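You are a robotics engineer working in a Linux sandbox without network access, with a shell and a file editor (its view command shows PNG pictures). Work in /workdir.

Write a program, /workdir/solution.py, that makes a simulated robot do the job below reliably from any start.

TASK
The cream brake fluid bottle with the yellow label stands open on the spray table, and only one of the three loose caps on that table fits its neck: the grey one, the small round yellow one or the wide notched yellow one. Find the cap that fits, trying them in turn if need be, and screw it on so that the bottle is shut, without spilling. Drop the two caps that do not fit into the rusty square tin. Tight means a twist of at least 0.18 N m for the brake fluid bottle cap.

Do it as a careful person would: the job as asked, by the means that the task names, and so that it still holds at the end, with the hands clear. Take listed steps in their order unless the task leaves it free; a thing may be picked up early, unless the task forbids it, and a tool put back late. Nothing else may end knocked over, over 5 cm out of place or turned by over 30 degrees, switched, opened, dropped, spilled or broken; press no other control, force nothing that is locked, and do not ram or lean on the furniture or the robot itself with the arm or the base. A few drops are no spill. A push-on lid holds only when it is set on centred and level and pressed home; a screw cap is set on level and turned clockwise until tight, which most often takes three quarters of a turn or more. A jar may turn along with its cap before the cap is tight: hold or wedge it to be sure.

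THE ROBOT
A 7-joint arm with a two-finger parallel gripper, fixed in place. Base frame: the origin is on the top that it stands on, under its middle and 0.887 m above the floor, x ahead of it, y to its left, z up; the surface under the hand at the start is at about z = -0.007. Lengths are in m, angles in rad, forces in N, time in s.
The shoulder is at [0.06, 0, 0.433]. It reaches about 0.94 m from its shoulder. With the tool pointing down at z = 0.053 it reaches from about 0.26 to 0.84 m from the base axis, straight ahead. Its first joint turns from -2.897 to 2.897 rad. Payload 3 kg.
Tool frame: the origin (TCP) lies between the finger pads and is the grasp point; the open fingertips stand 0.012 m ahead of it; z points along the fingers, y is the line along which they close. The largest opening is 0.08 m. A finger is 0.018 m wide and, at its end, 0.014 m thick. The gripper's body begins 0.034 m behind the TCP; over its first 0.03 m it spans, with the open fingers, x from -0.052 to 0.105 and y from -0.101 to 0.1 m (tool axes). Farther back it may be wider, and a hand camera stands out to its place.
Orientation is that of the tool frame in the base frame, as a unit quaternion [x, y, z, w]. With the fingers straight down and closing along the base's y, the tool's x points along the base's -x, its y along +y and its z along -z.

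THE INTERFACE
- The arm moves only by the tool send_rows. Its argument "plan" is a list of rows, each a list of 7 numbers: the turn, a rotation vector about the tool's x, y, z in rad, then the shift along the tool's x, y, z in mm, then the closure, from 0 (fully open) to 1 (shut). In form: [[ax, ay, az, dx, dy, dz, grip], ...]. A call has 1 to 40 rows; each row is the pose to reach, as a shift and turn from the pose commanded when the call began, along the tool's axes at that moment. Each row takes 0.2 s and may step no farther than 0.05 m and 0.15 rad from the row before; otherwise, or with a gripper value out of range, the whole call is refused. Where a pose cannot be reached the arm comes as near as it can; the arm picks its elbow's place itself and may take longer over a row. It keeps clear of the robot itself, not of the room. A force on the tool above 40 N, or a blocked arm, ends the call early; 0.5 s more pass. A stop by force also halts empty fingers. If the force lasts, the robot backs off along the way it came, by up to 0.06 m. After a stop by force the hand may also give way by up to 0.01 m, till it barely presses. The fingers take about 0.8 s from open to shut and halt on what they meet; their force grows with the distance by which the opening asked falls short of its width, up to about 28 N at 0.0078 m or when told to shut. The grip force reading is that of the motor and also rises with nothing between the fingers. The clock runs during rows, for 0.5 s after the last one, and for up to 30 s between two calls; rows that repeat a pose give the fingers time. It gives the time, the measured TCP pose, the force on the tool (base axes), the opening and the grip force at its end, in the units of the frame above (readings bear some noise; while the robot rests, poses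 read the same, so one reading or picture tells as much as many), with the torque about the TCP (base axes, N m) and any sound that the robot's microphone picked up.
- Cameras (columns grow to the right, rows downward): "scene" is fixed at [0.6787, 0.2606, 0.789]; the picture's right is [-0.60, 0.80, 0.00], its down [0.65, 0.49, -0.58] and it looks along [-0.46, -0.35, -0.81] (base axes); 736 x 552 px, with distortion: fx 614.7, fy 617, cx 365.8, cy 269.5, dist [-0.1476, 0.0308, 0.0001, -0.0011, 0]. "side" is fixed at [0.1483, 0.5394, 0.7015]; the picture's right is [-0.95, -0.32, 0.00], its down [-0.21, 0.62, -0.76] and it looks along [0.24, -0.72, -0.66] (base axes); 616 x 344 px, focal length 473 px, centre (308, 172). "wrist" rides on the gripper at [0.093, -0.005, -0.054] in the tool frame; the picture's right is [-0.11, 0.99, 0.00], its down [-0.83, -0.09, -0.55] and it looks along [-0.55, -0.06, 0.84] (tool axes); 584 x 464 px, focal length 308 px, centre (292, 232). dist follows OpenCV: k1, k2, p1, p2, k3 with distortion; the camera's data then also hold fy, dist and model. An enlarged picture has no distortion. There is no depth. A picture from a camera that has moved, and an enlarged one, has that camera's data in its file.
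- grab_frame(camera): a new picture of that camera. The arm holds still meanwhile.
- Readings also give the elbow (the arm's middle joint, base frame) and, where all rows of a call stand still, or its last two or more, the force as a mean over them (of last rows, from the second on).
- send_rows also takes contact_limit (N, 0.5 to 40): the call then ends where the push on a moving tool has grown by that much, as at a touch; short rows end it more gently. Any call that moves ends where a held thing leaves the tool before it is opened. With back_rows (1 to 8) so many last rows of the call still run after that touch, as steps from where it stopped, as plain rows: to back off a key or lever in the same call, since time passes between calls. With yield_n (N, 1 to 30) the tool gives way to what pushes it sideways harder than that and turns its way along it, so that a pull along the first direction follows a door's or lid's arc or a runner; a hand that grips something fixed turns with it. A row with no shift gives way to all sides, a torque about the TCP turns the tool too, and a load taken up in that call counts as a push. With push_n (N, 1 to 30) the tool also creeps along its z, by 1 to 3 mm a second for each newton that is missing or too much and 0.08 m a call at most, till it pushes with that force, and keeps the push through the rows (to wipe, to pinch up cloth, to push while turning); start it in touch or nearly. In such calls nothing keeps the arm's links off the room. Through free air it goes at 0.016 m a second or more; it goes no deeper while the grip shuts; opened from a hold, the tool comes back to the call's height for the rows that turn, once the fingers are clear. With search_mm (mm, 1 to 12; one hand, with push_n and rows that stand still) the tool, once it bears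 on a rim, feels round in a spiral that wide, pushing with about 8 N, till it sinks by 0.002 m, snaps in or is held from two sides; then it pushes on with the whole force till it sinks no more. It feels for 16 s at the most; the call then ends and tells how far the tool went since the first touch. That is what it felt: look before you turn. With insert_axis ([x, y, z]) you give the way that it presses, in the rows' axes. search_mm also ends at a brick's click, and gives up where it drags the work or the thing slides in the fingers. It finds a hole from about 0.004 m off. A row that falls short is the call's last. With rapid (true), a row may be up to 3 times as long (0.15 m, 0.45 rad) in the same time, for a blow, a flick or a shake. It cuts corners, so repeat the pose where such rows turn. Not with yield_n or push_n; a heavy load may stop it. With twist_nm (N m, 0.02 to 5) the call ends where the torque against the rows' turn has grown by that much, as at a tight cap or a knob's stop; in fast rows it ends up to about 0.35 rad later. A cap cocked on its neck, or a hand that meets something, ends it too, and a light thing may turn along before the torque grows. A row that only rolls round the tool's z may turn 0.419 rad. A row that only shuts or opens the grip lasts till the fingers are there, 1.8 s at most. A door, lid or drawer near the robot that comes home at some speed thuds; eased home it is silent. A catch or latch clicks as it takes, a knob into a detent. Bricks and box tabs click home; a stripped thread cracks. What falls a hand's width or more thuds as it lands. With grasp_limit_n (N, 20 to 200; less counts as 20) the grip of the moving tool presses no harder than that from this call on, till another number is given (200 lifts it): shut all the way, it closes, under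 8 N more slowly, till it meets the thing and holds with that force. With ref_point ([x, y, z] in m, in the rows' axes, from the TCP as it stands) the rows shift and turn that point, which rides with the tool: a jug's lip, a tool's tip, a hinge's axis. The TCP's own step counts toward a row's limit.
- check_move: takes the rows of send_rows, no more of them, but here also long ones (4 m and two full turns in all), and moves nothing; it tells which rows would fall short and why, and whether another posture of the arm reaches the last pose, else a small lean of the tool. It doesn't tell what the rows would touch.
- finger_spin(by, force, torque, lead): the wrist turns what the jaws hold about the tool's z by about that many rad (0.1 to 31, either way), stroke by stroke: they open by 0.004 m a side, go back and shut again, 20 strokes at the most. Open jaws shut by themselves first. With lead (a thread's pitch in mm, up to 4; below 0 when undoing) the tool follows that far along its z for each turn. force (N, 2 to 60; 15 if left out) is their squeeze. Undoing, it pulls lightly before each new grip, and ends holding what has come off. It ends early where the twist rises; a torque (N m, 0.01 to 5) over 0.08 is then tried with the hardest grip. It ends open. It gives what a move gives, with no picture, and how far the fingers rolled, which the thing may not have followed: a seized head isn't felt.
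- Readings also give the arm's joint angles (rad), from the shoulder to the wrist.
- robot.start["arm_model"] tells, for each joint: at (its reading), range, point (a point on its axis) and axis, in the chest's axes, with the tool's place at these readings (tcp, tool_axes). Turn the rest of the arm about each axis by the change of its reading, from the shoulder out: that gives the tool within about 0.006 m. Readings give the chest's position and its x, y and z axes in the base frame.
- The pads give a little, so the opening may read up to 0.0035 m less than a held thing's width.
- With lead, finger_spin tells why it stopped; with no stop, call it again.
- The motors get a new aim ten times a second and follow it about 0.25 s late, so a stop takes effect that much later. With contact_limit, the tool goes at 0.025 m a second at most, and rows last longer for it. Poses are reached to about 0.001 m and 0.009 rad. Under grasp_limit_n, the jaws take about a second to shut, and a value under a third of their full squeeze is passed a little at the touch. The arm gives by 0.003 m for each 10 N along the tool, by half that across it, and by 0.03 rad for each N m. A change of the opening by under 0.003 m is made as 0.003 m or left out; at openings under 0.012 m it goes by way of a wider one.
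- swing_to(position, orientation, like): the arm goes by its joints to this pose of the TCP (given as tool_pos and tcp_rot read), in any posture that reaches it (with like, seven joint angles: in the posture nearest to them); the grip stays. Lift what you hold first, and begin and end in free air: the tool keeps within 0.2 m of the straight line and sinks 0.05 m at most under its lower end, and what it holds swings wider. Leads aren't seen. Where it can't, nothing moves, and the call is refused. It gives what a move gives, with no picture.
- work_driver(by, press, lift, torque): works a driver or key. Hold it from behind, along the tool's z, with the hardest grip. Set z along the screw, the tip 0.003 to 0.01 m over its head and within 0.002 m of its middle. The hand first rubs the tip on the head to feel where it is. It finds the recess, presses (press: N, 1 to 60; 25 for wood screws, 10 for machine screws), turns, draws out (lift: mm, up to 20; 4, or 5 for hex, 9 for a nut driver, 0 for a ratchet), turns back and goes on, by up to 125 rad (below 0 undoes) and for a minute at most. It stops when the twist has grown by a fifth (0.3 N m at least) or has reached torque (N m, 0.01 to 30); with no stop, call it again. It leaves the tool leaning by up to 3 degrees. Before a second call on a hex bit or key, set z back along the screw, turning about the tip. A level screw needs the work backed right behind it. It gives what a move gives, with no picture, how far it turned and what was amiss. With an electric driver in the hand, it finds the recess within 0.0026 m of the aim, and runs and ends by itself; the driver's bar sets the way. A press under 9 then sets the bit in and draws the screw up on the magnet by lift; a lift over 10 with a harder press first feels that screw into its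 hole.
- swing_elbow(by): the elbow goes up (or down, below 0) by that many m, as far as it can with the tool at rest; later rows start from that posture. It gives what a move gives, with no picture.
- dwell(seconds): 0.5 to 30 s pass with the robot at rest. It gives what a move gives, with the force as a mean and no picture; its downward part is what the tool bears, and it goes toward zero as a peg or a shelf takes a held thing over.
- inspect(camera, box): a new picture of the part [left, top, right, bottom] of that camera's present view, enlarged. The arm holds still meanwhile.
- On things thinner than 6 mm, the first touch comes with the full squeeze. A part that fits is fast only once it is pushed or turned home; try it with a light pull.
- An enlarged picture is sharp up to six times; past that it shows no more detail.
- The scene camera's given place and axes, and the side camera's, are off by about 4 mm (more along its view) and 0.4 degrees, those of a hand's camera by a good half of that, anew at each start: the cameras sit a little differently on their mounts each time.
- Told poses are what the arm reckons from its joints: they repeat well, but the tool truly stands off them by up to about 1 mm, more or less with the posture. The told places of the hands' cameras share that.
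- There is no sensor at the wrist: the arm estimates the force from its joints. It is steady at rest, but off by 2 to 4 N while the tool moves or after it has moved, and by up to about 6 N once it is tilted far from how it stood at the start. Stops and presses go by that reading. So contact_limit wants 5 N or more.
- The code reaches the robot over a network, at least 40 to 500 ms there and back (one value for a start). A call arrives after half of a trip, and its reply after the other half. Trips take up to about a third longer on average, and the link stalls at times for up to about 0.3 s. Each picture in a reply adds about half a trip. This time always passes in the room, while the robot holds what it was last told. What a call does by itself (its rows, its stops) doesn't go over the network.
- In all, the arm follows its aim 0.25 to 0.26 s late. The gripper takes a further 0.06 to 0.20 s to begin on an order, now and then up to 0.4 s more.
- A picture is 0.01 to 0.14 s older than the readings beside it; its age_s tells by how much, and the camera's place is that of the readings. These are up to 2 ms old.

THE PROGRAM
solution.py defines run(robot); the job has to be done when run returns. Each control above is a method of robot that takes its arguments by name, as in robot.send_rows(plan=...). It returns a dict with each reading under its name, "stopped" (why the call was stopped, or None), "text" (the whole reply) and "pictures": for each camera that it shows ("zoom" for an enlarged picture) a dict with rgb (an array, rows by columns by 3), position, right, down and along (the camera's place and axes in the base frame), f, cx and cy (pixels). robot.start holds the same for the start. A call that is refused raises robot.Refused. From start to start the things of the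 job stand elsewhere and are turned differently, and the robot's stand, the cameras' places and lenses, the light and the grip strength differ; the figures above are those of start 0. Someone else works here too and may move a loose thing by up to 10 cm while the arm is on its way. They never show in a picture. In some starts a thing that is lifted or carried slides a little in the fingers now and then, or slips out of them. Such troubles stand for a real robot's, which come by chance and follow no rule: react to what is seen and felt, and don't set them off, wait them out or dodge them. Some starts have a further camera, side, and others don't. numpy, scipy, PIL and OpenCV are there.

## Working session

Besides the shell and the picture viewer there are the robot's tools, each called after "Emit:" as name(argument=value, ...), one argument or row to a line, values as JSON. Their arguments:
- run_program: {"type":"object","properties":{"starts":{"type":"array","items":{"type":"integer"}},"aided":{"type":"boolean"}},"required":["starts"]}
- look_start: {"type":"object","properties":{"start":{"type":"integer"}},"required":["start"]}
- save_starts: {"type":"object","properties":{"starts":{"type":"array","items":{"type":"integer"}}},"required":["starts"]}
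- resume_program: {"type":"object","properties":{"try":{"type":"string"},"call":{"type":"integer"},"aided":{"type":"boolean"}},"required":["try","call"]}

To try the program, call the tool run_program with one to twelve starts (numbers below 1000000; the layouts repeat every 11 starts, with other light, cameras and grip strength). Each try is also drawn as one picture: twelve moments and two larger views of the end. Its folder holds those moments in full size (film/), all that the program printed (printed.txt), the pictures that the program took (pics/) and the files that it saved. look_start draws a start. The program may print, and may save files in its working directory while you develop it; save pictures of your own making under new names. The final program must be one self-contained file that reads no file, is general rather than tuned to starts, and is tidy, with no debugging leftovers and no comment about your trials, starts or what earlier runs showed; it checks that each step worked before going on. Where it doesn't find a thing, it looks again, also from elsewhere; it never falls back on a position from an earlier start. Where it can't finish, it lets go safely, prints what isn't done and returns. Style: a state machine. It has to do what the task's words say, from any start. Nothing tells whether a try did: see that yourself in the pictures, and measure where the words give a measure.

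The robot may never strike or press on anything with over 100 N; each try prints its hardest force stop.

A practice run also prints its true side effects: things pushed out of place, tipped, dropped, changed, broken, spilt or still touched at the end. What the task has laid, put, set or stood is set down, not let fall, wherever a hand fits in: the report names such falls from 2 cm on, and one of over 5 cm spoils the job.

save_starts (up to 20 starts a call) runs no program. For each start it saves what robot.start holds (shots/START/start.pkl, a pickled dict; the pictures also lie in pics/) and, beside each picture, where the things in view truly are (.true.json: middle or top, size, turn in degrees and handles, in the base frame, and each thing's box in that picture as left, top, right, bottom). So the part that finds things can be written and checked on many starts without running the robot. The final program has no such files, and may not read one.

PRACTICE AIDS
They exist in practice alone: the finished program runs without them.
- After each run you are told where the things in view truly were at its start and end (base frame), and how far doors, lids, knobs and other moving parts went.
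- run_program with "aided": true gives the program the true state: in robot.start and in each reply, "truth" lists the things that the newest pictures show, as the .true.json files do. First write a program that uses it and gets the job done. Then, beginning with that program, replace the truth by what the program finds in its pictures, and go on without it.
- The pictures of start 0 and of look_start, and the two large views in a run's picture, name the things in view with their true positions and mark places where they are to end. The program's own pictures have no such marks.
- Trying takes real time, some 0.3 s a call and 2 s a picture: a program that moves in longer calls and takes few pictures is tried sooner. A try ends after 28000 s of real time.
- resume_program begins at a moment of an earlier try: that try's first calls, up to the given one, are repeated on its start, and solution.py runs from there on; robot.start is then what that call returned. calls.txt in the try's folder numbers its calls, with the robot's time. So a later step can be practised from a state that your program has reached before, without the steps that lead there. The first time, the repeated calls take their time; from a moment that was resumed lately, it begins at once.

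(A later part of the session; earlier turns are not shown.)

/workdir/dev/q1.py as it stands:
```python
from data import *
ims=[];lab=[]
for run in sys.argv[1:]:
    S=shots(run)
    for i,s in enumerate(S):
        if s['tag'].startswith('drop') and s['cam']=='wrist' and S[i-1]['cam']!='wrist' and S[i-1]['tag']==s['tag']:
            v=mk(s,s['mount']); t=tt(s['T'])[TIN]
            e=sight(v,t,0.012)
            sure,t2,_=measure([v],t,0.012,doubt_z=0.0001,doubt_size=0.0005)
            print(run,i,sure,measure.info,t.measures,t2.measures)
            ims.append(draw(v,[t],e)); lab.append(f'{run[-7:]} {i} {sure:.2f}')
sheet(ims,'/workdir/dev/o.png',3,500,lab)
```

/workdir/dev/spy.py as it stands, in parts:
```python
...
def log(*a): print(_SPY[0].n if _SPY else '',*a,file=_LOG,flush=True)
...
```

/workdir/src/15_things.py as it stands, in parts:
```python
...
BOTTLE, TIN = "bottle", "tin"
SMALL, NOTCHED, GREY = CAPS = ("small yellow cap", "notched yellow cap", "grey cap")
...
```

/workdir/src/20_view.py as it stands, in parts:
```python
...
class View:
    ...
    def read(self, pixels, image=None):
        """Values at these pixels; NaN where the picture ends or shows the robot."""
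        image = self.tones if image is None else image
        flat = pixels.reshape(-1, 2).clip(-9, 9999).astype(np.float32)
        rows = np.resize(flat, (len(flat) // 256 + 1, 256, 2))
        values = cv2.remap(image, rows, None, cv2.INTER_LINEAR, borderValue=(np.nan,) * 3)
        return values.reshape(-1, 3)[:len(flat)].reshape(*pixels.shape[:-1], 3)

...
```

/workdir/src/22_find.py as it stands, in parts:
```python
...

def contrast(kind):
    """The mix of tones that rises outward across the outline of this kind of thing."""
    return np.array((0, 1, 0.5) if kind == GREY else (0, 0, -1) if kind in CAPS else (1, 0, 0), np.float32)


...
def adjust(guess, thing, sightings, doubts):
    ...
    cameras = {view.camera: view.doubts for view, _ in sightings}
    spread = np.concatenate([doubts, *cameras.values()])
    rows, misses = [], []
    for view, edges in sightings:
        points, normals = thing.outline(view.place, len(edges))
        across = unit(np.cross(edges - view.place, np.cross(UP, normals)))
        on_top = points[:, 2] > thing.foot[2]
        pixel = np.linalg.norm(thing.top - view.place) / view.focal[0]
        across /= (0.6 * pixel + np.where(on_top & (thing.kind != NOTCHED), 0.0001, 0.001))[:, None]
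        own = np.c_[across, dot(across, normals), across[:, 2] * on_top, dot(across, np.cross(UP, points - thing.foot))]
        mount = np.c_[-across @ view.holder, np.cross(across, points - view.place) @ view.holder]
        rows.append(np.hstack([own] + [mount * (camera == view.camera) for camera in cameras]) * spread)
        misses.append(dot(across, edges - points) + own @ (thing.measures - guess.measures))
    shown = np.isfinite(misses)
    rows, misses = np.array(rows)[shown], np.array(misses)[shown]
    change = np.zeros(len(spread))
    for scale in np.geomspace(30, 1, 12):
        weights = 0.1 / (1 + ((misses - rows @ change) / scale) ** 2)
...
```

View /workdir/dev/o.png

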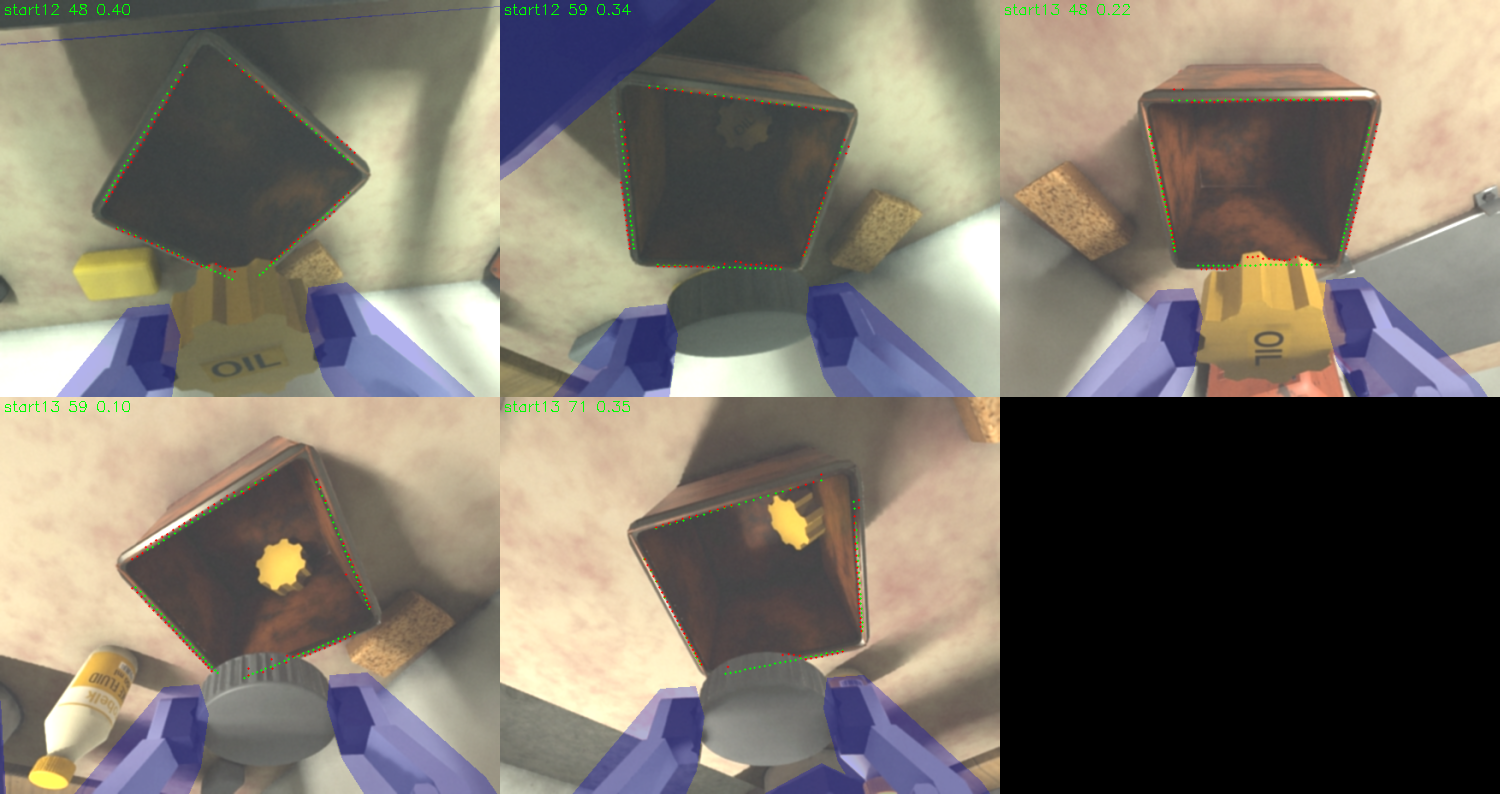

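```bash
cd /workdir && python3 - <<'E'
import re
p='src/22_find.py'; s=open(p).read()
s=s.replace("""        across /= (0.6 * pixel + np.where(on_top & (thing.kind != NOTCHED), 0.0001, 0.001))[:, None]
""","""        across /= (0.6 * pixel + np.where(on_top, RAGGED.get(thing.kind, 0.0001), 0.001))[:, None]
""")
s=s.replace("""def contrast(kind):""","""RAGGED = {TIN: 0.0015, NOTCHED: 0.001}      # how far a rolled or notched rim strays from its plain outline


def contrast(kind):""",1)
open(p,'w').write(s)
E
python3 dev/q1.py runs/030_start1[23]; ./build
```

```text
runs/030_start12 48 0.6433376736111112 (array([0.91]), array([0.8]), np.float64(0.07583652046891147)) [ 0.027  0.31  -0.002  0.06   0.125 -0.733] [ 0.0261  0.3109 -0.002   0.06    0.125  -0.722 ]
runs/030_start12 59 0.8985460069444444 (array([0.99]), array([0.95]), np.float64(0.04413492299639113)) [ 0.027  0.31  -0.002  0.06   0.125 -0.733] [ 0.0277  0.3097 -0.002   0.06    0.125  -0.7401]
runs/030_start13 48 0.765625 (array([0.96]), array([0.88]), np.float64(0.13209870267547824)) [ 0.439  -0.324   0.      0.06    0.125  -0.6109] [ 0.4407 -0.3227  0.      0.06    0.125  -0.5939]
runs/030_start13 59 0.6771918402777777 (array([0.84]), array([0.82]), np.float64(0.13067570038914117)) [ 0.439  -0.324   0.      0.06    0.125  -0.6109] [ 0.4387 -0.3229  0.      0.06    0.125  -0.6293]
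runs/030_start13 71 0.6103515625 (array([0.81]), array([0.78]), np.float64(0.05935009032428714)) [ 0.439  -0.324   0.      0.06    0.125  -0.6109] [ 0.4395 -0.3241 -0.      0.06    0.125  -0.6201]
1342 solution.py
```

Emit:
run_program(
  starts=[0,7,14,15,16,17,19,20,21],
  aided=true,
)

```text
start 0: the program ran to its end; ended at 414 s after 263 calls; force stops 0; side effects: none; picture: runs/031_start0/film.png
truly, at the start (base frame, m): brake fluid bottle middle [0.391, -0.054, 0.066], turned 56.0 degrees; reservoir cap middle [0.279, -0.032, 0.0], turned 11.0 degrees; rusty brush tin middle [0.492, 0.033, 0.056], turned 50.0 degrees; oil filler cap middle [0.421, 0.113, 0.003], turned 17.0 degrees; waxing sponge middle [0.446, -0.206, 0.011]; brake fluid bottle cap middle [0.261, -0.124, 0.0], turned 10.0 degrees; sanding block middle [0.727, 0.023, 0.008], turned -165.0 degrees
truly, at the end (base frame, m): brake fluid bottle middle [0.387, -0.052, 0.066], turned 39.0 degrees; reservoir cap middle [0.489, 0.075, 0.002], turned 1.0 degrees; rusty brush tin middle [0.492, 0.033, 0.056], turned 50.0 degrees; oil filler cap middle [0.492, 0.01, 0.005], turned 34.0 degrees; curing oven door middle [-0.31, -0.46, 0.173], turned to 0.0 degrees (shut 0.0, open 105.0)
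truly, parts that move: curing oven door turns from 0 (shut) to 105 (open) degrees: 0 at the start, 0 to 0 on the way, 0 at the end

start 7: the program ran to its end; ended at 954 s after 685 calls; force stops 0; side effects: none; picture: runs/031_start7/film.png
truly, at the start (base frame, m): brake fluid bottle middle [0.448, -0.285, 0.068], turned -83.0 degrees; reservoir cap middle [0.277, -0.153, 0.002], turned -41.0 degrees; rusty brush tin middle [0.49, -0.016, 0.058], turned 104.0 degrees; oil filler cap middle [0.294, 0.035, 0.005], turned 7.0 degrees; brake fluid bottle cap middle [0.301, -0.254, 0.002], turned -43.0 degrees
truly, at the end (base frame, m): brake fluid bottle middle [0.447, -0.282, 0.068], turned -95.0 degrees; reservoir cap middle [0.277, -0.153, 0.002], turned -41.0 degrees; rusty brush tin middle [0.49, -0.016, 0.058], turned 104.0 degrees; oil filler cap middle [0.486, -0.014, 0.007], turned -4.0 degrees; primer foam pad middle [0.045, -0.414, 0.013]
truly, parts that move: spray table right drawer slides from 0 (shut) to 336 (open) mm: 0 at the start, 0 to 0 on the way, 0 at the end; spray table left drawer slides from 0 (shut) to 336 (open) mm: 0 at the start, 0 to 0 on the way, 0 at the end
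setback: the hand did not get where it was sent
setback: the hand did not get where it was sent
setback: the notched yellow cap is not to be seen
setback: the notched yellow cap is not to be seen
setback: the notched yellow cap is not to be seen
setback: the notched yellow cap is not to be seen
setback: the notched yellow cap is not to be seen
setback: the notched yellow cap is not to be seen
setback: the grey cap is not where it was
setback: the grey cap is not where it was
setback: the grey cap is not where it was
setback: the grey cap is not where it was
setback: the grey cap is not where it was
setback: the grey cap is not where it was
setback: the grey cap is not where it was
setback: the grey cap is not where it was
Not done: the notched yellow cap is not in the tin (the notched yellow cap is not to be seen).
Not done: the grey cap is not in the tin (the grey cap is not where it was).

start 14: the program ran to its end; ended at 436 s after 314 calls; force stops 0; side effects: none; picture: runs/031_start14/film.png
truly, at the start (base frame, m): brake fluid bottle middle [0.343, 0.085, 0.07], turned 113.0 degrees; reservoir cap middle [0.186, -0.022, 0.005], turned -45.0 degrees; rusty brush tin middle [0.18, 0.338, 0.06], turned -144.0 degrees; oil filler cap middle [0.323, 0.195, 0.008], turned -99.0 degrees; primer foam pad middle [0.483, -0.05, 0.015]; waxing sponge middle [0.5, 0.149, 0.015]; brake fluid bottle cap middle [0.273, -0.014, 0.005], turned -64.0 degrees
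truly, at the end (base frame, m): brake fluid bottle middle [0.339, 0.085, 0.07], turned 97.0 degrees; reservoir cap middle [0.193, 0.349, 0.019], turned 22.0 degrees; rusty brush tin middle [0.18, 0.338, 0.06], turned -144.0 degrees; oil filler cap middle [0.208, 0.321, 0.01], turned -75.0 degrees; curing oven door middle [0.098, -0.54, 0.178], turned to 0.0 degrees (shut 0.0, open 105.0); brake fluid bottle cap middle [0.339, 0.085, 0.14], turned 46.0 degrees
truly, parts that move: curing oven door turns from 0 (shut) to 105 (open) degrees: 0 at the start, 0 to 0 on the way, 0 at the end
setback: the arm has no free way
setback: the notched yellow cap is not where it was

start 15: the program ran to its end; ended at 352 s after 250 calls; force stops 0; side effects: none; picture: runs/031_start15/film.png
truly, at the start (base frame, m): brake fluid bottle middle [0.375, 0.271, 0.067], turned 128.0 degrees; reservoir cap middle [0.156, 0.187, 0.001], turned -45.0 degrees; rusty brush tin middle [0.212, 0.526, 0.057], turned -140.0 degrees; oil filler cap middle [0.229, 0.321, 0.004], turned 116.0 degrees
truly, at the end (base frame, m): brake fluid bottle middle [0.373, 0.268, 0.067], turned 110.0 degrees; reservoir cap middle [0.237, 0.549, 0.017], turned -173.0 degrees; rusty brush tin middle [0.212, 0.526, 0.057], turned -140.0 degrees; oil filler cap middle [0.211, 0.522, 0.006], turned 128.0 degrees; curing oven door middle [0.134, -0.513, 0.174], turned to 0.0 degrees (shut 0.0, open 105.0)
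truly, parts that move: curing oven door turns from 0 (shut) to 105 (open) degrees: 0 at the start, 0 to 0 on the way, 0 at the end; infrared lamp timer turns from 0 (shut) to 270 (open) degrees: -0 at the start, -0 to -0 on the way, -0 at the end

start 16: the program ran to its end; ended at 674 s after 496 calls; force stops 0; side effects: none; picture: runs/031_start16/film.png
truly, at the start (base frame, m): brake fluid bottle middle [0.485, -0.046, 0.064], turned 164.0 degrees; reservoir cap middle [0.334, -0.009, -0.002], turned 19.0 degrees; rusty brush tin middle [0.352, 0.131, 0.054], turned -31.0 degrees; oil filler cap middle [0.485, 0.251, 0.001], turned -169.0 degrees; primer foam pad middle [0.372, -0.3, 0.009]; waxing sponge middle [0.499, -0.145, 0.009]; brake fluid bottle cap middle [0.38, -0.063, -0.002], turned -23.0 degrees
truly, at the end (base frame, m): brake fluid bottle middle [0.481, -0.045, 0.064], turned 151.0 degrees; reservoir cap middle [0.358, 0.126, 0.0], turned 70.0 degrees; rusty brush tin middle [0.352, 0.131, 0.054], turned -31.0 degrees; oil filler cap middle [0.485, 0.251, 0.001], turned -169.0 degrees; curing oven door middle [-0.223, -0.485, 0.171], turned to 0.0 degrees (shut 0.0, open 105.0)
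truly, parts that move: curing oven door turns from 0 (shut) to 105 (open) degrees: 0 at the start, 0 to 0 on the way, 0 at the end; spray table right drawer slides from 0 (shut) to 336 (open) mm: 0 at the start, 0 to 0 on the way, 0 at the end; infrared lamp timer turns from 0 (shut) to 270 (open) degrees: -0 at the start, -0 to -0 on the way, -0 at the end
setback: the bottle has been moved
setback: the bottle has been moved
setback: the bottle has been moved
setback: the bottle has been moved
setback: the bottle has been moved
setback: the bottle has been moved
setback: the bottle has been moved
setback: the bottle has been moved
Not done: the notched yellow cap is not in the tin (the bottle has been moved).

start 17: the program ran to its end; ended at 319 s after 254 calls; force stops 0; side effects: none; picture: runs/031_start17/film.png
truly, at the start (base frame, m): brake fluid bottle middle [0.34, -0.146, 0.066], turned 61.0 degrees; reservoir cap middle [0.208, -0.197, 0.0], turned -12.0 degrees; rusty brush tin middle [0.539, 0.003, 0.056], turned 124.0 degrees; oil filler cap middle [0.359, 0.069, 0.003], turned 67.0 degrees; primer foam pad middle [0.34, -0.337, 0.011]; brake fluid bottle cap middle [0.324, -0.253, 0.0], turned -18.0 degrees; waxing sponge middle [0.487, -0.201, 0.011]
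truly, at the end (base frame, m): brake fluid bottle middle [0.335, -0.142, 0.066], turned 44.0 degrees; reservoir cap middle [0.538, 0.002, 0.022], turned 39.0 degrees; rusty brush tin middle [0.539, 0.003, 0.056], turned 124.0 degrees; curing oven door middle [-0.275, -0.439, 0.173], turned to 0.0 degrees (shut 0.0, open 105.0)
truly, parts that move: curing oven door turns from 0 (shut) to 105 (open) degrees: 0 at the start, 0 to 0 on the way, 0 at the end

start 19: the program ran to its end; ended at 324 s after 257 calls; force stops 2, the hardest at 47 N; side effects: none; picture: runs/031_start19/film.png
truly, at the start (base frame, m): brake fluid bottle middle [0.093, 0.317, 0.066], turned 137.0 degrees; reservoir cap middle [0.16, 0.038, 0.001], turned 10.0 degrees; rusty brush tin middle [0.263, 0.346, 0.056], turned 99.0 degrees; oil filler cap middle [0.156, 0.49, 0.004], turned 64.0 degrees
truly, at the end (base frame, m): brake fluid bottle middle [0.089, 0.31, 0.066], turned 125.0 degrees; rusty brush tin middle [0.263, 0.346, 0.056], turned 99.0 degrees; oil filler cap middle [0.252, 0.311, 0.021], turned -120.0 degrees; primer foam pad middle [0.42, -0.002, 0.011]
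truly, parts that move: curing oven door turns from 0 (shut) to 105 (open) degrees: 0 at the start, 0 to 0 on the way, 0 at the end

start 20: the program ran to its end; ended at 683 s after 463 calls; force stops 2, the hardest at 79 N; side effects: none; picture: runs/031_start20/film.png
truly, at the start (base frame, m): brake fluid bottle middle [0.551, 0.059, 0.071], turned 148.0 degrees; reservoir cap middle [0.272, -0.065, 0.006], turned -89.0 degrees; rusty brush tin middle [0.391, 0.161, 0.061], turned 64.0 degrees; oil filler cap middle [0.268, 0.051, 0.009], turned -61.0 degrees; waxing sponge middle [0.503, -0.159, 0.016]; sanding block middle [0.704, 0.051, 0.014], turned -175.0 degrees; brake fluid bottle cap middle [0.318, -0.213, 0.006], turned 0.0 degrees
truly, at the end (base frame, m): brake fluid bottle middle [0.551, 0.06, 0.071], turned 130.0 degrees; reservoir cap middle [0.394, 0.162, 0.028], turned -66.0 degrees; rusty brush tin middle [0.391, 0.161, 0.061], turned 64.0 degrees; curing oven door middle [-0.227, -0.481, 0.179], turned to 0.0 degrees (shut 0.0, open 105.0); primer foam pad middle [0.373, -0.311, 0.016]
truly, parts that move: curing oven door turns from 0 (shut) to 105 (open) degrees: 0 at the start, 0 to 0 on the way, 0 at the end; spray table right drawer slides from 0 (shut) to 336 (open) mm: 0 at the start, 0 to 0 on the way, 0 at the end
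setback: the notched yellow cap is not where it was
setback: the hand did not get where it was sent
setback: the notched yellow cap is not where it was
setback: the arm has no free way
setback: the notched yellow cap is not to be seen
setback: the arm was stopped on its way
setback: the arm has no free way
setback: the notched yellow cap is not to be seen
setback: the arm was stopped on its way
Not done: the notched yellow cap is not in the tin (the notched yellow cap is not to be seen).

start 21: the program ran to its end; ended at 415 s after 291 calls; force stops 7, the hardest at 96 N; side effects: none; picture: runs/031_start21/film.png
truly, at the start (base frame, m): brake fluid bottle middle [0.485, 0.016, 0.068], turned 45.0 degrees; reservoir cap middle [0.243, -0.121, 0.002], turned -82.0 degrees; rusty brush tin middle [0.428, 0.182, 0.058], turned -38.0 degrees; oil filler cap middle [0.36, 0.063, 0.005], turned 13.0 degrees; freshly painted fuel flap middle [0.572, 0.531, 0.002], turned -101.0 degrees
truly, at the end (base frame, m): brake fluid bottle middle [0.485, 0.016, 0.068], turned 45.0 degrees; reservoir cap middle [0.243, -0.121, 0.002], turned -82.0 degrees; rusty brush tin middle [0.428, 0.182, 0.058], turned -38.0 degrees; oil filler cap middle [0.36, 0.063, 0.005], turned 13.0 degrees; brake fluid bottle cap middle [0.031, -0.411, 0.002], turned 143.0 degrees; curing oven door middle [-0.278, -0.442, 0.175], turned to 0.0 degrees (shut 0.0, open 105.0); primer foam pad middle [0.338, -0.351, 0.013]
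truly, parts that move: curing oven door turns from 0 (shut) to 105 (open) degrees: 0 at the start, 0 to 0 on the way, 0 at the end; spray table right drawer slides from 0 (shut) to 336 (open) mm: 0 at the start, 0 to 0 on the way, 0 at the end
setback: the bottle has been moved
setback: the bottle's mouth is not where it was
setback: the bottle's mouth is not where it was
setback: the bottle's mouth is not where it was
setback: the arm was stopped on its way
setback: the arm was stopped on its way
setback: the arm was stopped on its way
setback: the arm was stopped on its way
setback: the arm was stopped on its way
setback: the arm was stopped on its way
setback: the arm was stopped on its way
Not done: the small yellow cap is not screwed tight onto the bottle (the arm was stopped on its way).
Not done: the notched yellow cap is not in the tin (the arm was stopped on its way).
Not done: the grey cap is not in the tin (the arm was stopped on its way).
```

```bash
cd /workdir && cut -c1-200 runs/031_start21/log.txt | grep -v lookout | head -120
```

```text
0 == survey small yellow cap t=0
16 found tin 5.76 <tin [428.4 185.3  -2.6  60.6 122.2  50.5]>
16 found bottle 4.23 <bottl [485.4  17.   -2.6  10.3 141.3   0. ]>
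16 found small yellow cap 5.02 <small [ 240.3 -202.7   -0.8   16.5   13.6    0. ]>
16 found notched yellow cap 5.67 <notch [360.7  63.2  -2.   23.1  19.3   0. ]>
16 found grey cap 5.64 <grey  [ 241.7 -120.4   -0.9   24.4   13.4   -0. ]>
16 == gauge small yellow cap t=26
22 watch tin 1.56 3.3
22 watch bottle 1.36 1.5
23 confirm 1.00 <bottl [487.4  17.1  -0.1  10.5 144.6  -0. ]>
37 gauge 6.90 <bottl [485.   16.6  -2.6  11.4 141.    0. ]> [ 1.5848  0.0496 -0.2148  0.3231  1.6237 -0.5312] (array([1., 1., 1., 1., 1., 1., 1.]), array([0.98, 0.97, 1.  , 1.  , 1.  , 1.  , 1.  ]), n
37 == pick small yellow cap t=60
37 grasp 0.0 [0.     0.     0.0145] [-0.7698 -0.036  -0.0757  2.8184 -0.0077  0.3591  0.7326]
42 watch tin 1.17 5.1
42 watch bottle 0.28 28.4
42 == note small yellow cap the bottle has been moved t=65
42 == recover small yellow cap t=65
44 == survey small yellow cap t=71
59 found tin 4.17 <tin [429.1 183.9  -4.7  60.9 122.   50.8]>
59 found bottle 3.60 <bottl [485.7  17.1  -2.4  10.2 140.4   0. ]>
59 found small yellow cap 6.20 <small [ 240.9 -203.9   -4.2   16.3   13.5   -0. ]>
59 found notched yellow cap 5.48 <notch [361.   63.3  -4.8  23.   19.1  -0. ]>
59 found grey cap 6.30 <grey  [ 243.  -121.6   -5.1   24.5   13.4    0. ]>
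59 == pick small yellow cap t=88
59 grasp 0.0 [0.     0.     0.0145] [-0.8516 -0.0203  0.0067  2.8139  0.0004  0.348   0.7255]
64 watch tin 1.14 5.6
64 watch bottle 0.27 6.5
69 watch tin 0.62 4.3
69 watch bottle 0.81 4.8
70 confirm 1.00 <small [ 242.3 -200.2   -2.5   16.7   13.4   -0. ]>
72 close_in 1.00 <small [ 242.2 -201.    -3.5   16.6   13.3   -0. ]> (array([1.]), array([1.]), np.float64(0.23377456758896434))
74 close_in 2.00 <small [ 242.1 -203.1   -6.5   17.    13.3    0. ]> (array([1., 1.]), array([1., 1.]), np.float64(0.6866095610322066))
76 close_in 3.00 <small [ 242.1 -202.9   -6.3   16.9   13.4    0. ]> (array([1., 1., 1.]), array([1., 1., 1.]), np.float64(0.15265210244720964))
78    call 78 send_rows ["stopped in row 11: the force on the tool changed by as much as was asked; the commanded pose now lies on the row's line, as far along as the tool got"] [0.2418, -0.2027, 0.00
78 touch False error 2.4 level -3.9 [-0.2 -1.   2.3]
81 closed 0.033 [-0.085  -0.4712 14.802 ]
84 == seat small yellow cap t=132
88 watch tin 1.79 3.8
88 watch bottle 0.85 0.9
89 confirm 0.58 <bottl [484.7  17.   -3.9  10.2 144.2   0. ]>
91 == note small yellow cap the bottle's mouth is not where it was t=140
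91 == recover small yellow cap t=140
93 == survey small yellow cap t=143
113 found tin 3.86 <tin [427.7 183.6  -3.9  60.9 122.1  50.1]>
113 found bottle 2.38 <bottl [485.3  17.   -3.9  10.2 144.2   0. ]>
113 found small yellow cap 0.44 <small [363.9  52.5  -3.9  16.9  13.4   0. ]>
113 found notched yellow cap 0.92 <notch [359.6  64.2  -3.9  23.   19.1   0. ]>
113 found grey cap 5.77 <grey  [ 242.2 -121.4   -3.9   24.5   13.4   -0. ]>
113 == seat small yellow cap t=164
119 watch tin 1.56 2.3
119 watch bottle 0.99 0.2
120 confirm 0.50 <bottl [485.   16.7  -3.9  10.2 144.2   0. ]>
122 == note small yellow cap the bottle's mouth is not where it was t=189
122 == recover small yellow cap t=189
124 == survey small yellow cap t=192
146 found tin 4.50 <tin [427.4 183.9  -3.9  60.9 122.1  50.7]>
146 found bottle 3.22 <bottl [485.   17.4  -3.9  10.2 144.2  -0. ]>
146 found small yellow cap 0.33 <small [341.6 601.6  -3.9  16.9  13.4   0. ]>
146 found notched yellow cap 6.43 <notch [359.9  63.7  -3.9  23.   19.1   0. ]>
146 found grey cap 7.29 <grey  [ 242.4 -121.2   -3.9   24.5   13.4   -0. ]>
146 == seat small yellow cap t=214
151 watch tin 1.49 2.9
151 watch bottle 1.04 0.6
152 confirm 0.50 <bottl [485.2  16.7  -3.9  10.2 144.2  -0. ]>
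154 == note small yellow cap the bottle's mouth is not where it was t=238
154 == recover small yellow cap t=238
156 == survey small yellow cap t=242
173    call 173 swing_to ['stopped: the force on the tool passed its limit at 63 N (the readings are from after the stop); the commanded pose is now the measured one'] [0.04, -0.3788, 0.2999]
173 == note small yellow cap the arm was stopped on its way t=262
173 == recover small yellow cap t=262
174 == survey small yellow cap t=263
192    call 192 swing_to ['stopped: the force on the tool passed its limit at 69 N (the readings are from after the stop); the commanded pose is now the measured one'] [0.0314, -0.3754, 0.2985]
192 == note small yellow cap the arm was stopped on its way t=286
192 == recover small yellow cap t=286
193 == survey small yellow cap t=288
211    call 211 swing_to ['stopped: the force on the tool passed its limit at 86 N (the readings are from after the stop); the commanded pose is now the measured one'] [0.0416, -0.3788, 0.2999]
211 == note small yellow cap the arm was stopped on its way t=310
211 == recover small yellow cap t=310
212 == survey small yellow cap t=312
230    call 230 swing_to ['stopped: the force on the tool passed its limit at 96 N (the readings are from after the stop); the commanded pose is now the measured one'] [0.0415, -0.3793, 0.2998]
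230 == note small yellow cap the arm was stopped on its way t=334
230 == recover small yellow cap t=334
231 == survey small yellow cap t=335
249    call 249 swing_to ['stopped: the force on the tool passed its limit at 79 N (the readings are from after the stop); the commanded pose is now the measured one'] [0.041, -0.3788, 0.3001]
249 == note small yellow cap the arm was stopped on its way t=358
249 == recover small yellow cap t=358
250 == survey small yellow cap t=359
268    call 268 swing_to ['stopped: the force on the tool passed its limit at 49 N (the readings are from after the stop); the commanded pose is now the measured one'] [0.0408, -0.3791, 0.3004]
268 == note small yellow cap the arm was stopped on its way t=383
268 == recover small yellow cap t=383
269 == survey small yellow cap t=384
287    call 287 swing_to ['stopped: the force on the tool passed its limit at 90 N (the readings are from after the stop); the commanded pose is now the measured one'] [0.041, -0.3789, 0.299]
287 == note small yellow cap the arm was stopped on its way t=409
287 == let_go  t=409
288    call 288 send_rows ["stopped in row 2: the force on the tool changed by as much as was asked; the commanded pose now lies on the row's line, as far along as the tool got"] [0.0419, -0.3789, 0.2
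291    call 291 send_rows ["stopped in row 2: the force on the tool changed by as much as was asked; the commanded pose now lies on the row's line, as far along as the tool got"] [0.0408, -0.3792, 0.2
291 END t=415 {'small yellow cap': 'the arm was stopped on its way', 'notched yellow cap': 'the arm was stopped on its way', 'grey cap': 'the arm was stopped on its way'}
```

View /workdir/runs/031_start21/film.png

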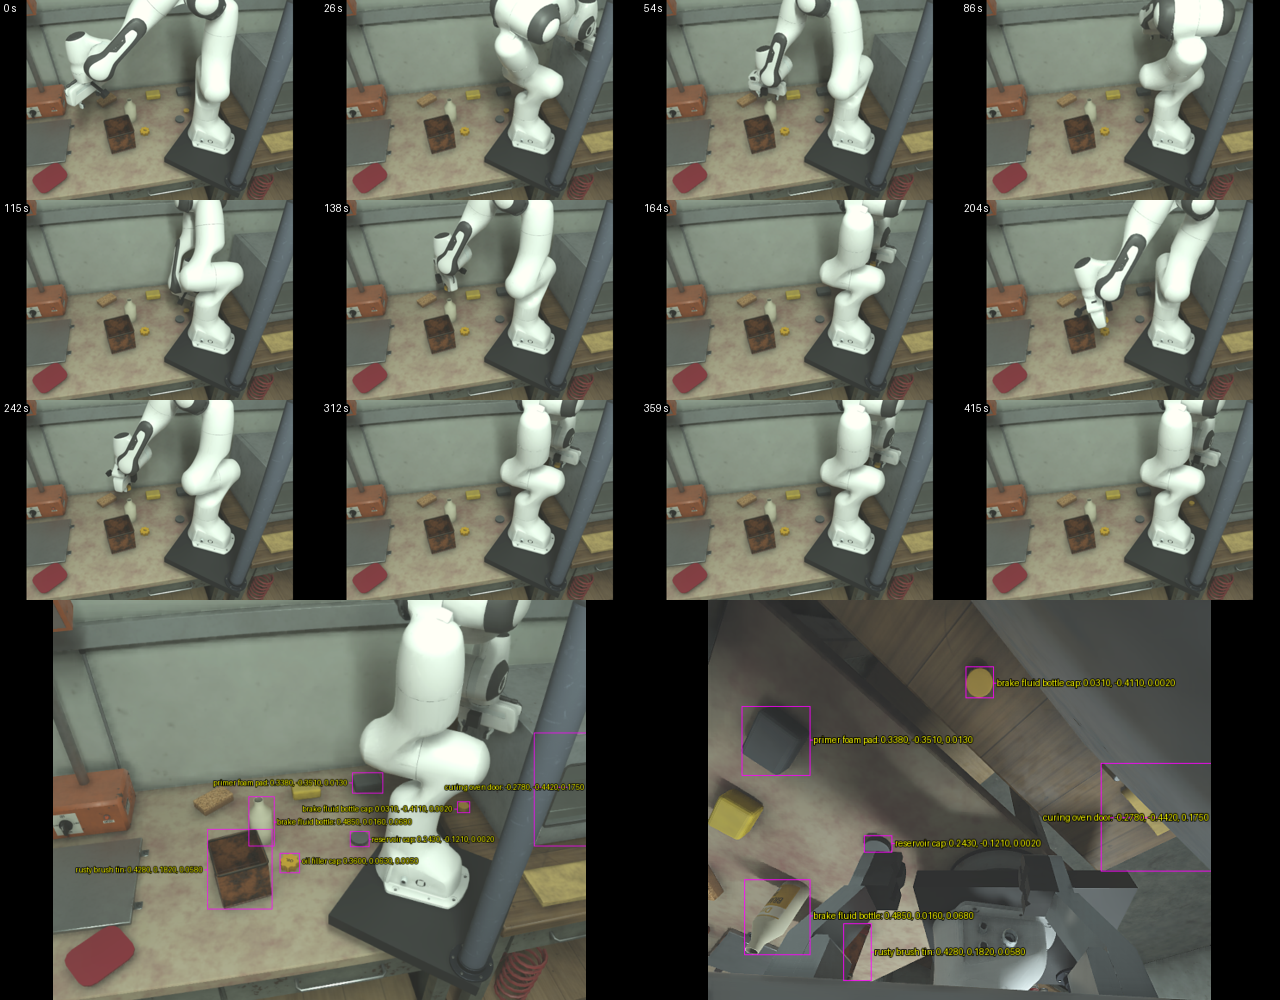

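```bash
cd /workdir && grep lookout runs/031_start21/log.txt | cut -c1-30 | head -30 | tr '\n' ';'; echo; cut -c1-230 runs/031_start20/log.txt | sed -E 's/(lookout [-0-9.]+) .*/\1/' | awk 'NR>28' | head -110
```

```text
0 lookout 33.0 [ 0.6108 -0.695;3 lookout 69.0 [ 1.1838 -0.695;5 lookout -3.0 [-0.0729 -0.695;8 lookout -39.0 [-0.7012 -0.69;10 lookout -75.0 [-1.2187 -0.6;12 lookout -111.0 [-1.7913 -0.;46 lookout 48.0 [ 0.8068 -0.69;49 lookout 12.0 [ 0.1785 -0.69;51 lookout -24.0 [-0.4499 -0.6;53 lookout -60.0 [-1.0782 -0.6;55 lookout -96.0 [-1.6511 -0.6;95 lookout 19.0 [ 0.0849 -0.33;99 lookout 55.0 [ 0.7132 -0.33;103 lookout -17.0 [-0.3474 -0.;107 lookout -53.0 [-0.9757 -0.;109 lookout -89.0 [-1.4057 -0.;126 lookout 33.0 [ 0.3362 -0.3;130 lookout 69.0 [ 0.9645 -0.3;134 lookout -3.0 [-0.0961 -0.3;138 lookout -39.0 [-0.7244 -0.;140 lookout -75.0 [-1.3527 -0.;142 lookout -111.0 [-1.8948 -0;158 lookout 48.0 [ 0.5875 -0.3;162 lookout 12.0 [ 0.1553 -0.3;166 lookout -24.0 [-0.473  -0.;170 lookout -60.0 [-1.1014 -0.;172 lookout -96.0 [-1.7297 -0.;176 lookout 48.0 [ 0.7836 -0.3;181 lookout 12.0 [ 0.1553 -0.3;185 lookout -24.0 [-0.473  -0.;
55    call 55 send_rows ["stopped in row 9: the force on the tool changed by as much as was asked; the commanded pose now lies on the row's line, as far along as the tool got"] [0.3169, -0.2124, 0.0111]
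55 touch False error 5.4 level -0.9 [0.4 0.6 1.3]
58 closed 0.0331 [ 0.3545 -0.0373 14.5006]
61 == seat small yellow cap t=85
65 watch tin 1.27 3.3
65 watch bottle 1.29 0.1
66 confirm 1.00 <bottl [550.7  58.3  -0.9  11.4 143.9  -0. ]>
70 inhand 0.37 [ 0.3545 -0.     14.5006] [ 0.2831  0.1234 15.1081]
73    call 73 send_rows ["stopped in row 14: the force on the tool changed by as much as was asked; the commanded pose now lies on the row's line, as far along as the tool got"] [0.5514, 0.0583, 0.1521]
75 inhand 0.39 [ 0.3545 -0.     15.1081] [ 0.3804  0.091  15.0982]
75 peck 0.78 <bottl [551.1  57.9  -0.9  11.4 143.9  -0. ]> [0. 0. 0.] at [-0.116  -0.2591  5.9695]
75 == screw small yellow cap t=101
107 == tighten small yellow cap t=155
172 twists [0.06 0.13 0.16 0.24 0.27 0.34] idle 0.055 0.056
180 shut 1.00 <small [550.8  59.5 133.1  16.8  13.2  -0. ]>
181 == pick notched yellow cap t=248
181 grasp 0.0 [0.     0.     0.0145] [-0.8529 -0.1325  1.1707  2.8406  0.3409  0.3725 -0.7899]
186 watch tin 0.82 1.3
186 watch bottle 1.15 3.0
191 watch tin 0.27 9.5
191 watch bottle 1.26 2.7
192 confirm 0.53 <notch [267.4  50.1  -0.9  22.2  19.1  -0. ]>
194 closed 0.052 [ 0.2501 -0.5002 14.2991]
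197 == drop notched yellow cap t=268
201 watch tin 0.67 2.1
201 watch bottle 0.60 5.7
202 confirm 0.47 <tin [391.7 158.9  -0.9  60.2 121.9  61.9]>
206    MOVED oil filler cap [0.392, 0.159, 0.105] [0.387, 0.165, 0.011] 0 at drop notched yellow cap
208 == pick grey cap t=281
208 grasp 0.0 [0.     0.     0.0145] [-2.1277  0.17    1.7223  2.8064 -0.4478  0.3967 -3.5205]
216 watch tin 0.49 5.2
216 watch bottle 0.46 7.5
221 watch tin 0.28 7.3
221 watch bottle 0.46 7.2
222 confirm 0.38 <grey  [271.4 -66.1  -0.9  24.2  13.3   0. ]>
224 closed 0.0511 [ 0.6665  0.232  14.3963]
227 == drop grey cap t=306
234 watch tin 0.77 15.6
234 watch bottle 0.64 4.3
235 confirm 0.42 <tin [392.1 161.7  -0.9  60.2 121.9  67.5]>
239    MOVED reservoir cap [0.393, 0.162, 0.101] [0.394, 0.162, 0.028] 0 at drop grey cap
241 == survey  t=324
243 lookout 16.0
246 lookout 52.0
248 lookout -20.0
251 lookout -56.0
253 lookout -92.0
257 found tin 2.98 <tin [390.6 160.1  -0.9  60.2 121.9  64.6]>
257 found bottle 4.44 <bottl [551.5  59.   -0.9  11.4 143.9  -0. ]>
257 found notched yellow cap 0.46 <notch [ 478.9 -173.9   -0.9   22.2   19.1    0. ]>
257 found grey cap 0.26 <grey  [546.9 497.5  -0.9  24.2  13.3  -0. ]>
257 == pick notched yellow cap t=338
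257 grasp -0.3490658503988659 [-0.0039 -0.001   0.0154] [-1.7325  0.3018  1.1478  2.7637 -0.1615  0.0272 -0.7342]
263 watch tin 0.40 2.9
263 watch bottle 1.39 5.1
268 watch tin 0.24 7.6
268 watch bottle 0.46 8.5
269 confirm 0.13 <notch [ 468.8 -172.    -0.9   22.2   19.1    0. ]>
269 == note notched yellow cap the notched yellow cap is not where it was t=361
269 == recover notched yellow cap t=361
271 == survey notched yellow cap t=366
273 lookout -13.0
277 lookout 23.0
279 lookout 59.0
281 lookout -49.0
284 lookout -85.0
288 found tin 2.46 <tin [390.3 160.6  -0.9  60.2 121.9  64.3]>
288 found bottle 4.20 <bottl [551.6  59.4  -0.9  11.4 143.9  -0. ]>
288 found notched yellow cap 0.53 <notch [ 479.9 -173.3   -0.9   22.2   19.1   -0. ]>
288 found grey cap 0.25 <grey  [ 383.5 -287.    -0.9   24.2   13.3   -0. ]>
288 == pick notched yellow cap t=384
288 grasp 0.0 [0.     0.     0.0145] [-0.5892  0.1504  0.1876  2.5538 -0.0656  0.4408  0.1793]
294 watch tin 0.80 1.0
294 watch bottle 0.46 7.1
299 watch tin 0.84 1.1
299 watch bottle 0.46 8.1
300 confirm 0.20 <notch [ 480.8 -171.7   -0.9   22.2   19.1   -0. ]>
301    call 301 send_rows ["stopped in row 11: the force on the tool changed by as much as was asked; the commanded pose now lies on the row's line, as far along as the tool got"] [0.4808, -0.1716, 0.0336]
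301 == note notched yellow cap the hand did not get where it was sent t=412
301 == recover notched yellow cap t=412
304 == survey notched yellow cap t=417
306 lookout 1.0
310 lookout 37.0
312 lookout 73.0
314 lookout -35.0
317 lookout -71.0
319 lookout -107.0
323 found tin 3.77 <tin [391.2 160.9  -0.9  60.2 121.9  64.6]>
323 found bottle 5.24 <bottl [551.9  59.   -0.9  11.4 143.9  -0. ]>
323 found notched yellow cap 0.48 <notch [ 479.2 -173.9   -0.9   22.2   19.1    0. ]>
323 found grey cap 0.38 <grey  [544.5 500.   -0.9  24.2  13.3  -0. ]>
323 == pick notched yellow cap t=438
323 grasp 0.0 [0.     0.     0.0145] [-0.593   0.1497  0.1896  2.555  -0.066   0.4404  0.1779]
329 watch tin 0.80 0.7
329 watch bottle 0.46 5.7
334 watch tin 0.83 0.6
334 watch bottle 0.46 5.3
335 confirm 0.11 <notch [ 479.5 -170.3   -0.9   22.2   19.1   -0. ]>
335 == note notched yellow cap the notched yellow cap is not where it was t=463
335 == recover notched yellow cap t=463
337 == survey notched yellow cap t=468
339 lookout 16.0
343 lookout 52.0
345 lookout 88.0
347 lookout -20.0
350 lookout -56.0
352 lookout -92.0
356 found tin 3.73 <tin [390.8 160.2  -0.9  60.2 121.9  64.5]>
356 found bottle 4.32 <bottl [551.5  58.9  -0.9  11.4 143.9  -0. ]>
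356 found notched yellow cap 0.53 <notch [ 479.5 -174.2   -0.9   22.2   19.1   -0. ]>
```

View /workdir/runs/031_start20/film.png

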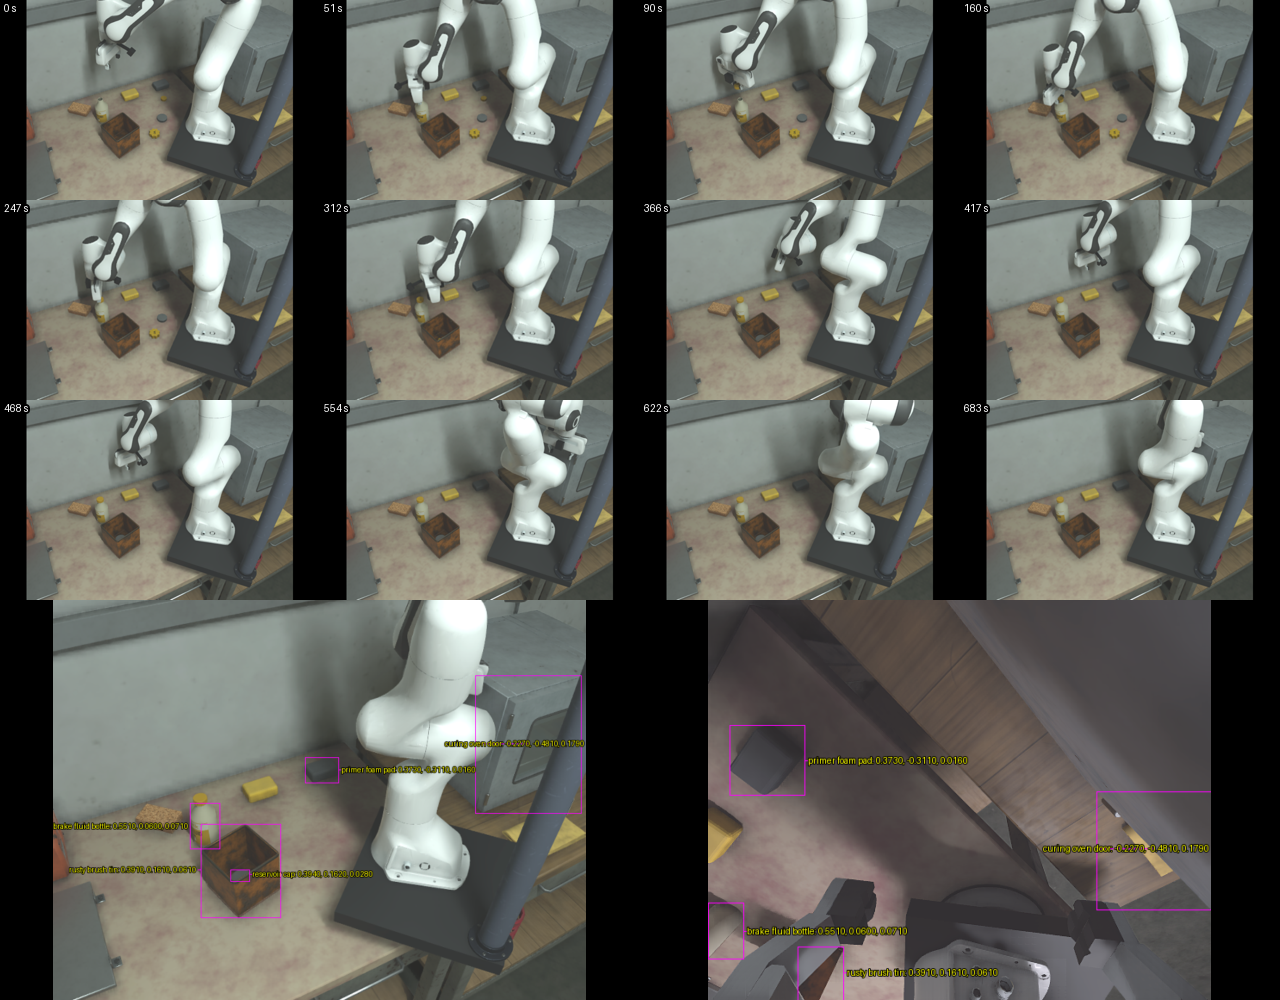

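```bash
cd /workdir && cat > dev/lg <<'E'
#!/bin/bash
sed -E 's/(lookout [-0-9.]+) .*/\1/; s/: the force on the tool changed by as much as was asked; the commanded pose now lies on the row.s line, as far along as the tool got/ (touch)/; s/\(array.*//; s/ \(the readings are from after the stop\); the commanded pose is now the measured one//' /workdir/runs/$1/log.txt | grep -v lookout | cut -c1-200
E
chmod +x dev/lg; dev/lg 031_start7 | awk 'NR<8 || (NR>28 && NR<85)'; echo ....; dev/lg 031_start7 | grep -A9 'pick grey' | head -24
```

```text
0 == survey small yellow cap t=0
15 found tin 4.54 <tin [488.8 -15.7  -1.8  60.2 123.   13.9]>
15 found bottle 3.05 <bottl [ 447.9 -284.4   -1.4   10.7  142.9   -0. ]>
15 found small yellow cap 5.89 <small [ 301.5 -254.9   -2.2   16.2   13.5   -0. ]>
15 found notched yellow cap 5.81 <notch [292.7  35.4  -2.2  23.1  19.3  -0. ]>
15 found grey cap 5.59 <grey  [ 277.2 -152.9   -0.8   23.9   13.1   -0. ]>
15 == gauge small yellow cap t=22
69 inhand 0.40 [ 0.6458  0.     15.0013] [ 0.6693  0.0078 16.5742]
72    call 72 send_rows ["stopped in row 16 (touch)"] [0.4484, -0.2845, 0.1509]
74 inhand 0.40 [ 0.6458  0.     16.5742] [ 0.6456 -0.0099 16.8696]
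74 peck 0.71 <bottl [ 448.2 -284.5   -4.6   11.4  145.5   -0. ]> [0. 0. 0.] at [ 0.4712 -0.0628  6.9175]
74 == screw small yellow cap t=85
106 == tighten small yellow cap t=136
167 twists [0.07 0.11 0.19 0.31 0.28] idle 0.060 0.089
175 shut 1.00 <small [ 447.6 -281.7  130.4   17.1   13.3   -0. ]>
176 == pick notched yellow cap t=216
176 grasp 0.0 [0.     0.     0.0145] [ 1.5392  0.052  -1.3559  2.7722  0.1439  0.3617  0.8342]
182 watch tin 1.42 3.8
182 watch bottle 0.46 5.2
187 watch tin 0.47 1.9
187 watch bottle 0.93 7.3
188 confirm 0.59 <notch [294.3  34.2  -4.6  23.1  19.3  -0. ]>
190 closed 0.0506 [-0.8237  0.1853 14.2979]
191    call 191 send_rows ['stopped in row 3: the held thing left the tool; the commanded pose is now the measured one'] [0.2948, 0.0337, 0.0703]
191 == note notched yellow cap the hand did not get where it was sent t=232
191 == recover notched yellow cap t=232
196 == survey notched yellow cap t=239
215 found tin 3.79 <tin [488.4 -15.5  -4.6  60.2 123.1  13.7]>
215 found bottle 4.16 <bottl [ 447.  -282.1   -4.6   11.4  145.5   -0. ]>
215 found notched yellow cap 6.55 <notch [290.1  30.8  -4.6  23.1  19.3   0. ]>
215 found grey cap 5.08 <grey  [ 276.1 -152.3   -4.6   23.9   13.1   -0. ]>
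215 == pick notched yellow cap t=261
215 grasp 0.0 [0.     0.     0.0145] [ 1.1758  0.0051 -1.0398  2.7839  0.0128  0.3551  0.9094]
221 watch tin 1.51 4.0
221 watch bottle 0.46 5.6
226 watch tin 0.50 1.9
226 watch bottle 0.72 10.9
227 confirm 0.58 <notch [292.9  29.4  -4.6  23.1  19.3   0. ]>
229 closed 0.0496 [-0.0383 -0.0906 14.7821]
232 == drop notched yellow cap t=294
236 watch tin 1.14 2.1
236 watch bottle 0.06 13.6
237 confirm 0.33 <tin [486.9 -16.2  -4.6  60.2 123.1  12.4]>
239    call 239 send_rows ['stopped in row 2: the held thing left the tool; the commanded pose is now the measured one'] [0.4867, -0.0149, 0.1309]
239 == note notched yellow cap the hand did not get where it was sent t=300
239 == recover notched yellow cap t=300
243 == survey notched yellow cap t=305
267 found tin 3.46 <tin [489.  -15.8  -4.6  60.2 123.1  13.6]>
267 found bottle 2.34 <bottl [ 447.  -281.6   -4.6   11.4  145.5   -0. ]>
267 found notched yellow cap 0.29 <notch [ 268.3 -398.1   -4.6   23.1   19.3    0. ]>
267 found grey cap 6.52 <grey  [ 276.  -152.9   -4.6   23.9   13.1    0. ]>
267 == note notched yellow cap the notched yellow cap is not to be seen t=333
267 == recover notched yellow cap t=333
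268 == survey notched yellow cap t=347
287 found tin 4.32 <tin [489.1 -15.3  -4.6  60.2 123.1  13.7]>
287 found bottle 5.60 <bottl [ 446.8 -281.8   -4.6   11.4  145.5   -0. ]>
287 found notched yellow cap 0.33 <notch [ 268.5 -396.9   -4.6   23.1   19.3   -0. ]>
287 found grey cap 6.21 <grey  [ 276.5 -151.8   -4.6   23.9   13.1   -0. ]>
287 == note notched yellow cap the notched yellow cap is not to be seen t=364
287 == recover notched yellow cap t=364
288 == survey notched yellow cap t=376
306 found tin 4.20 <tin [489.  -15.4  -4.6  60.2 123.1  13.8]>
306 found bottle 5.18 <bottl [ 446.9 -281.9   -4.6   11.4  145.5   -0. ]>
....
390 == pick grey cap t=526
390 grasp 0.0 [0.     0.     0.0145] [-0.6988  0.0732  0.0815  2.6828 -0.0158  0.3859  0.4444]
396 watch tin 0.83 1.7
396 watch bottle 1.97 0.9
401 watch tin 0.83 2.3
401 watch bottle 1.26 5.8
402 confirm 0.12 <grey  [ 278.6 -155.6   -4.6   23.9   13.1   -0. ]>
402 == note grey cap the grey cap is not where it was t=549
402 == recover grey cap t=549
404 == survey grey cap t=553
--
423 == pick grey cap t=573
423 grasp 0.0 [0.     0.     0.0145] [-0.6745  0.0737  0.0597  2.682  -0.0117  0.3861  0.3121]
429 watch tin 0.86 1.6
429 watch bottle 1.86 0.8
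434 watch tin 0.84 1.9
434 watch bottle 1.26 5.3
435 confirm 0.13 <grey  [ 279.2 -155.2   -4.6   23.9   13.1   -0. ]>
435 == note grey cap the grey cap is not where it was t=595
435 == recover grey cap t=595
437 == survey grey cap t=600
--
456 == pick grey cap t=621
456 grasp 0.0 [0.     0.     0.0145] [-0.7016  0.0738  0.0831  2.6819 -0.0162  0.3862  0.4435]
```

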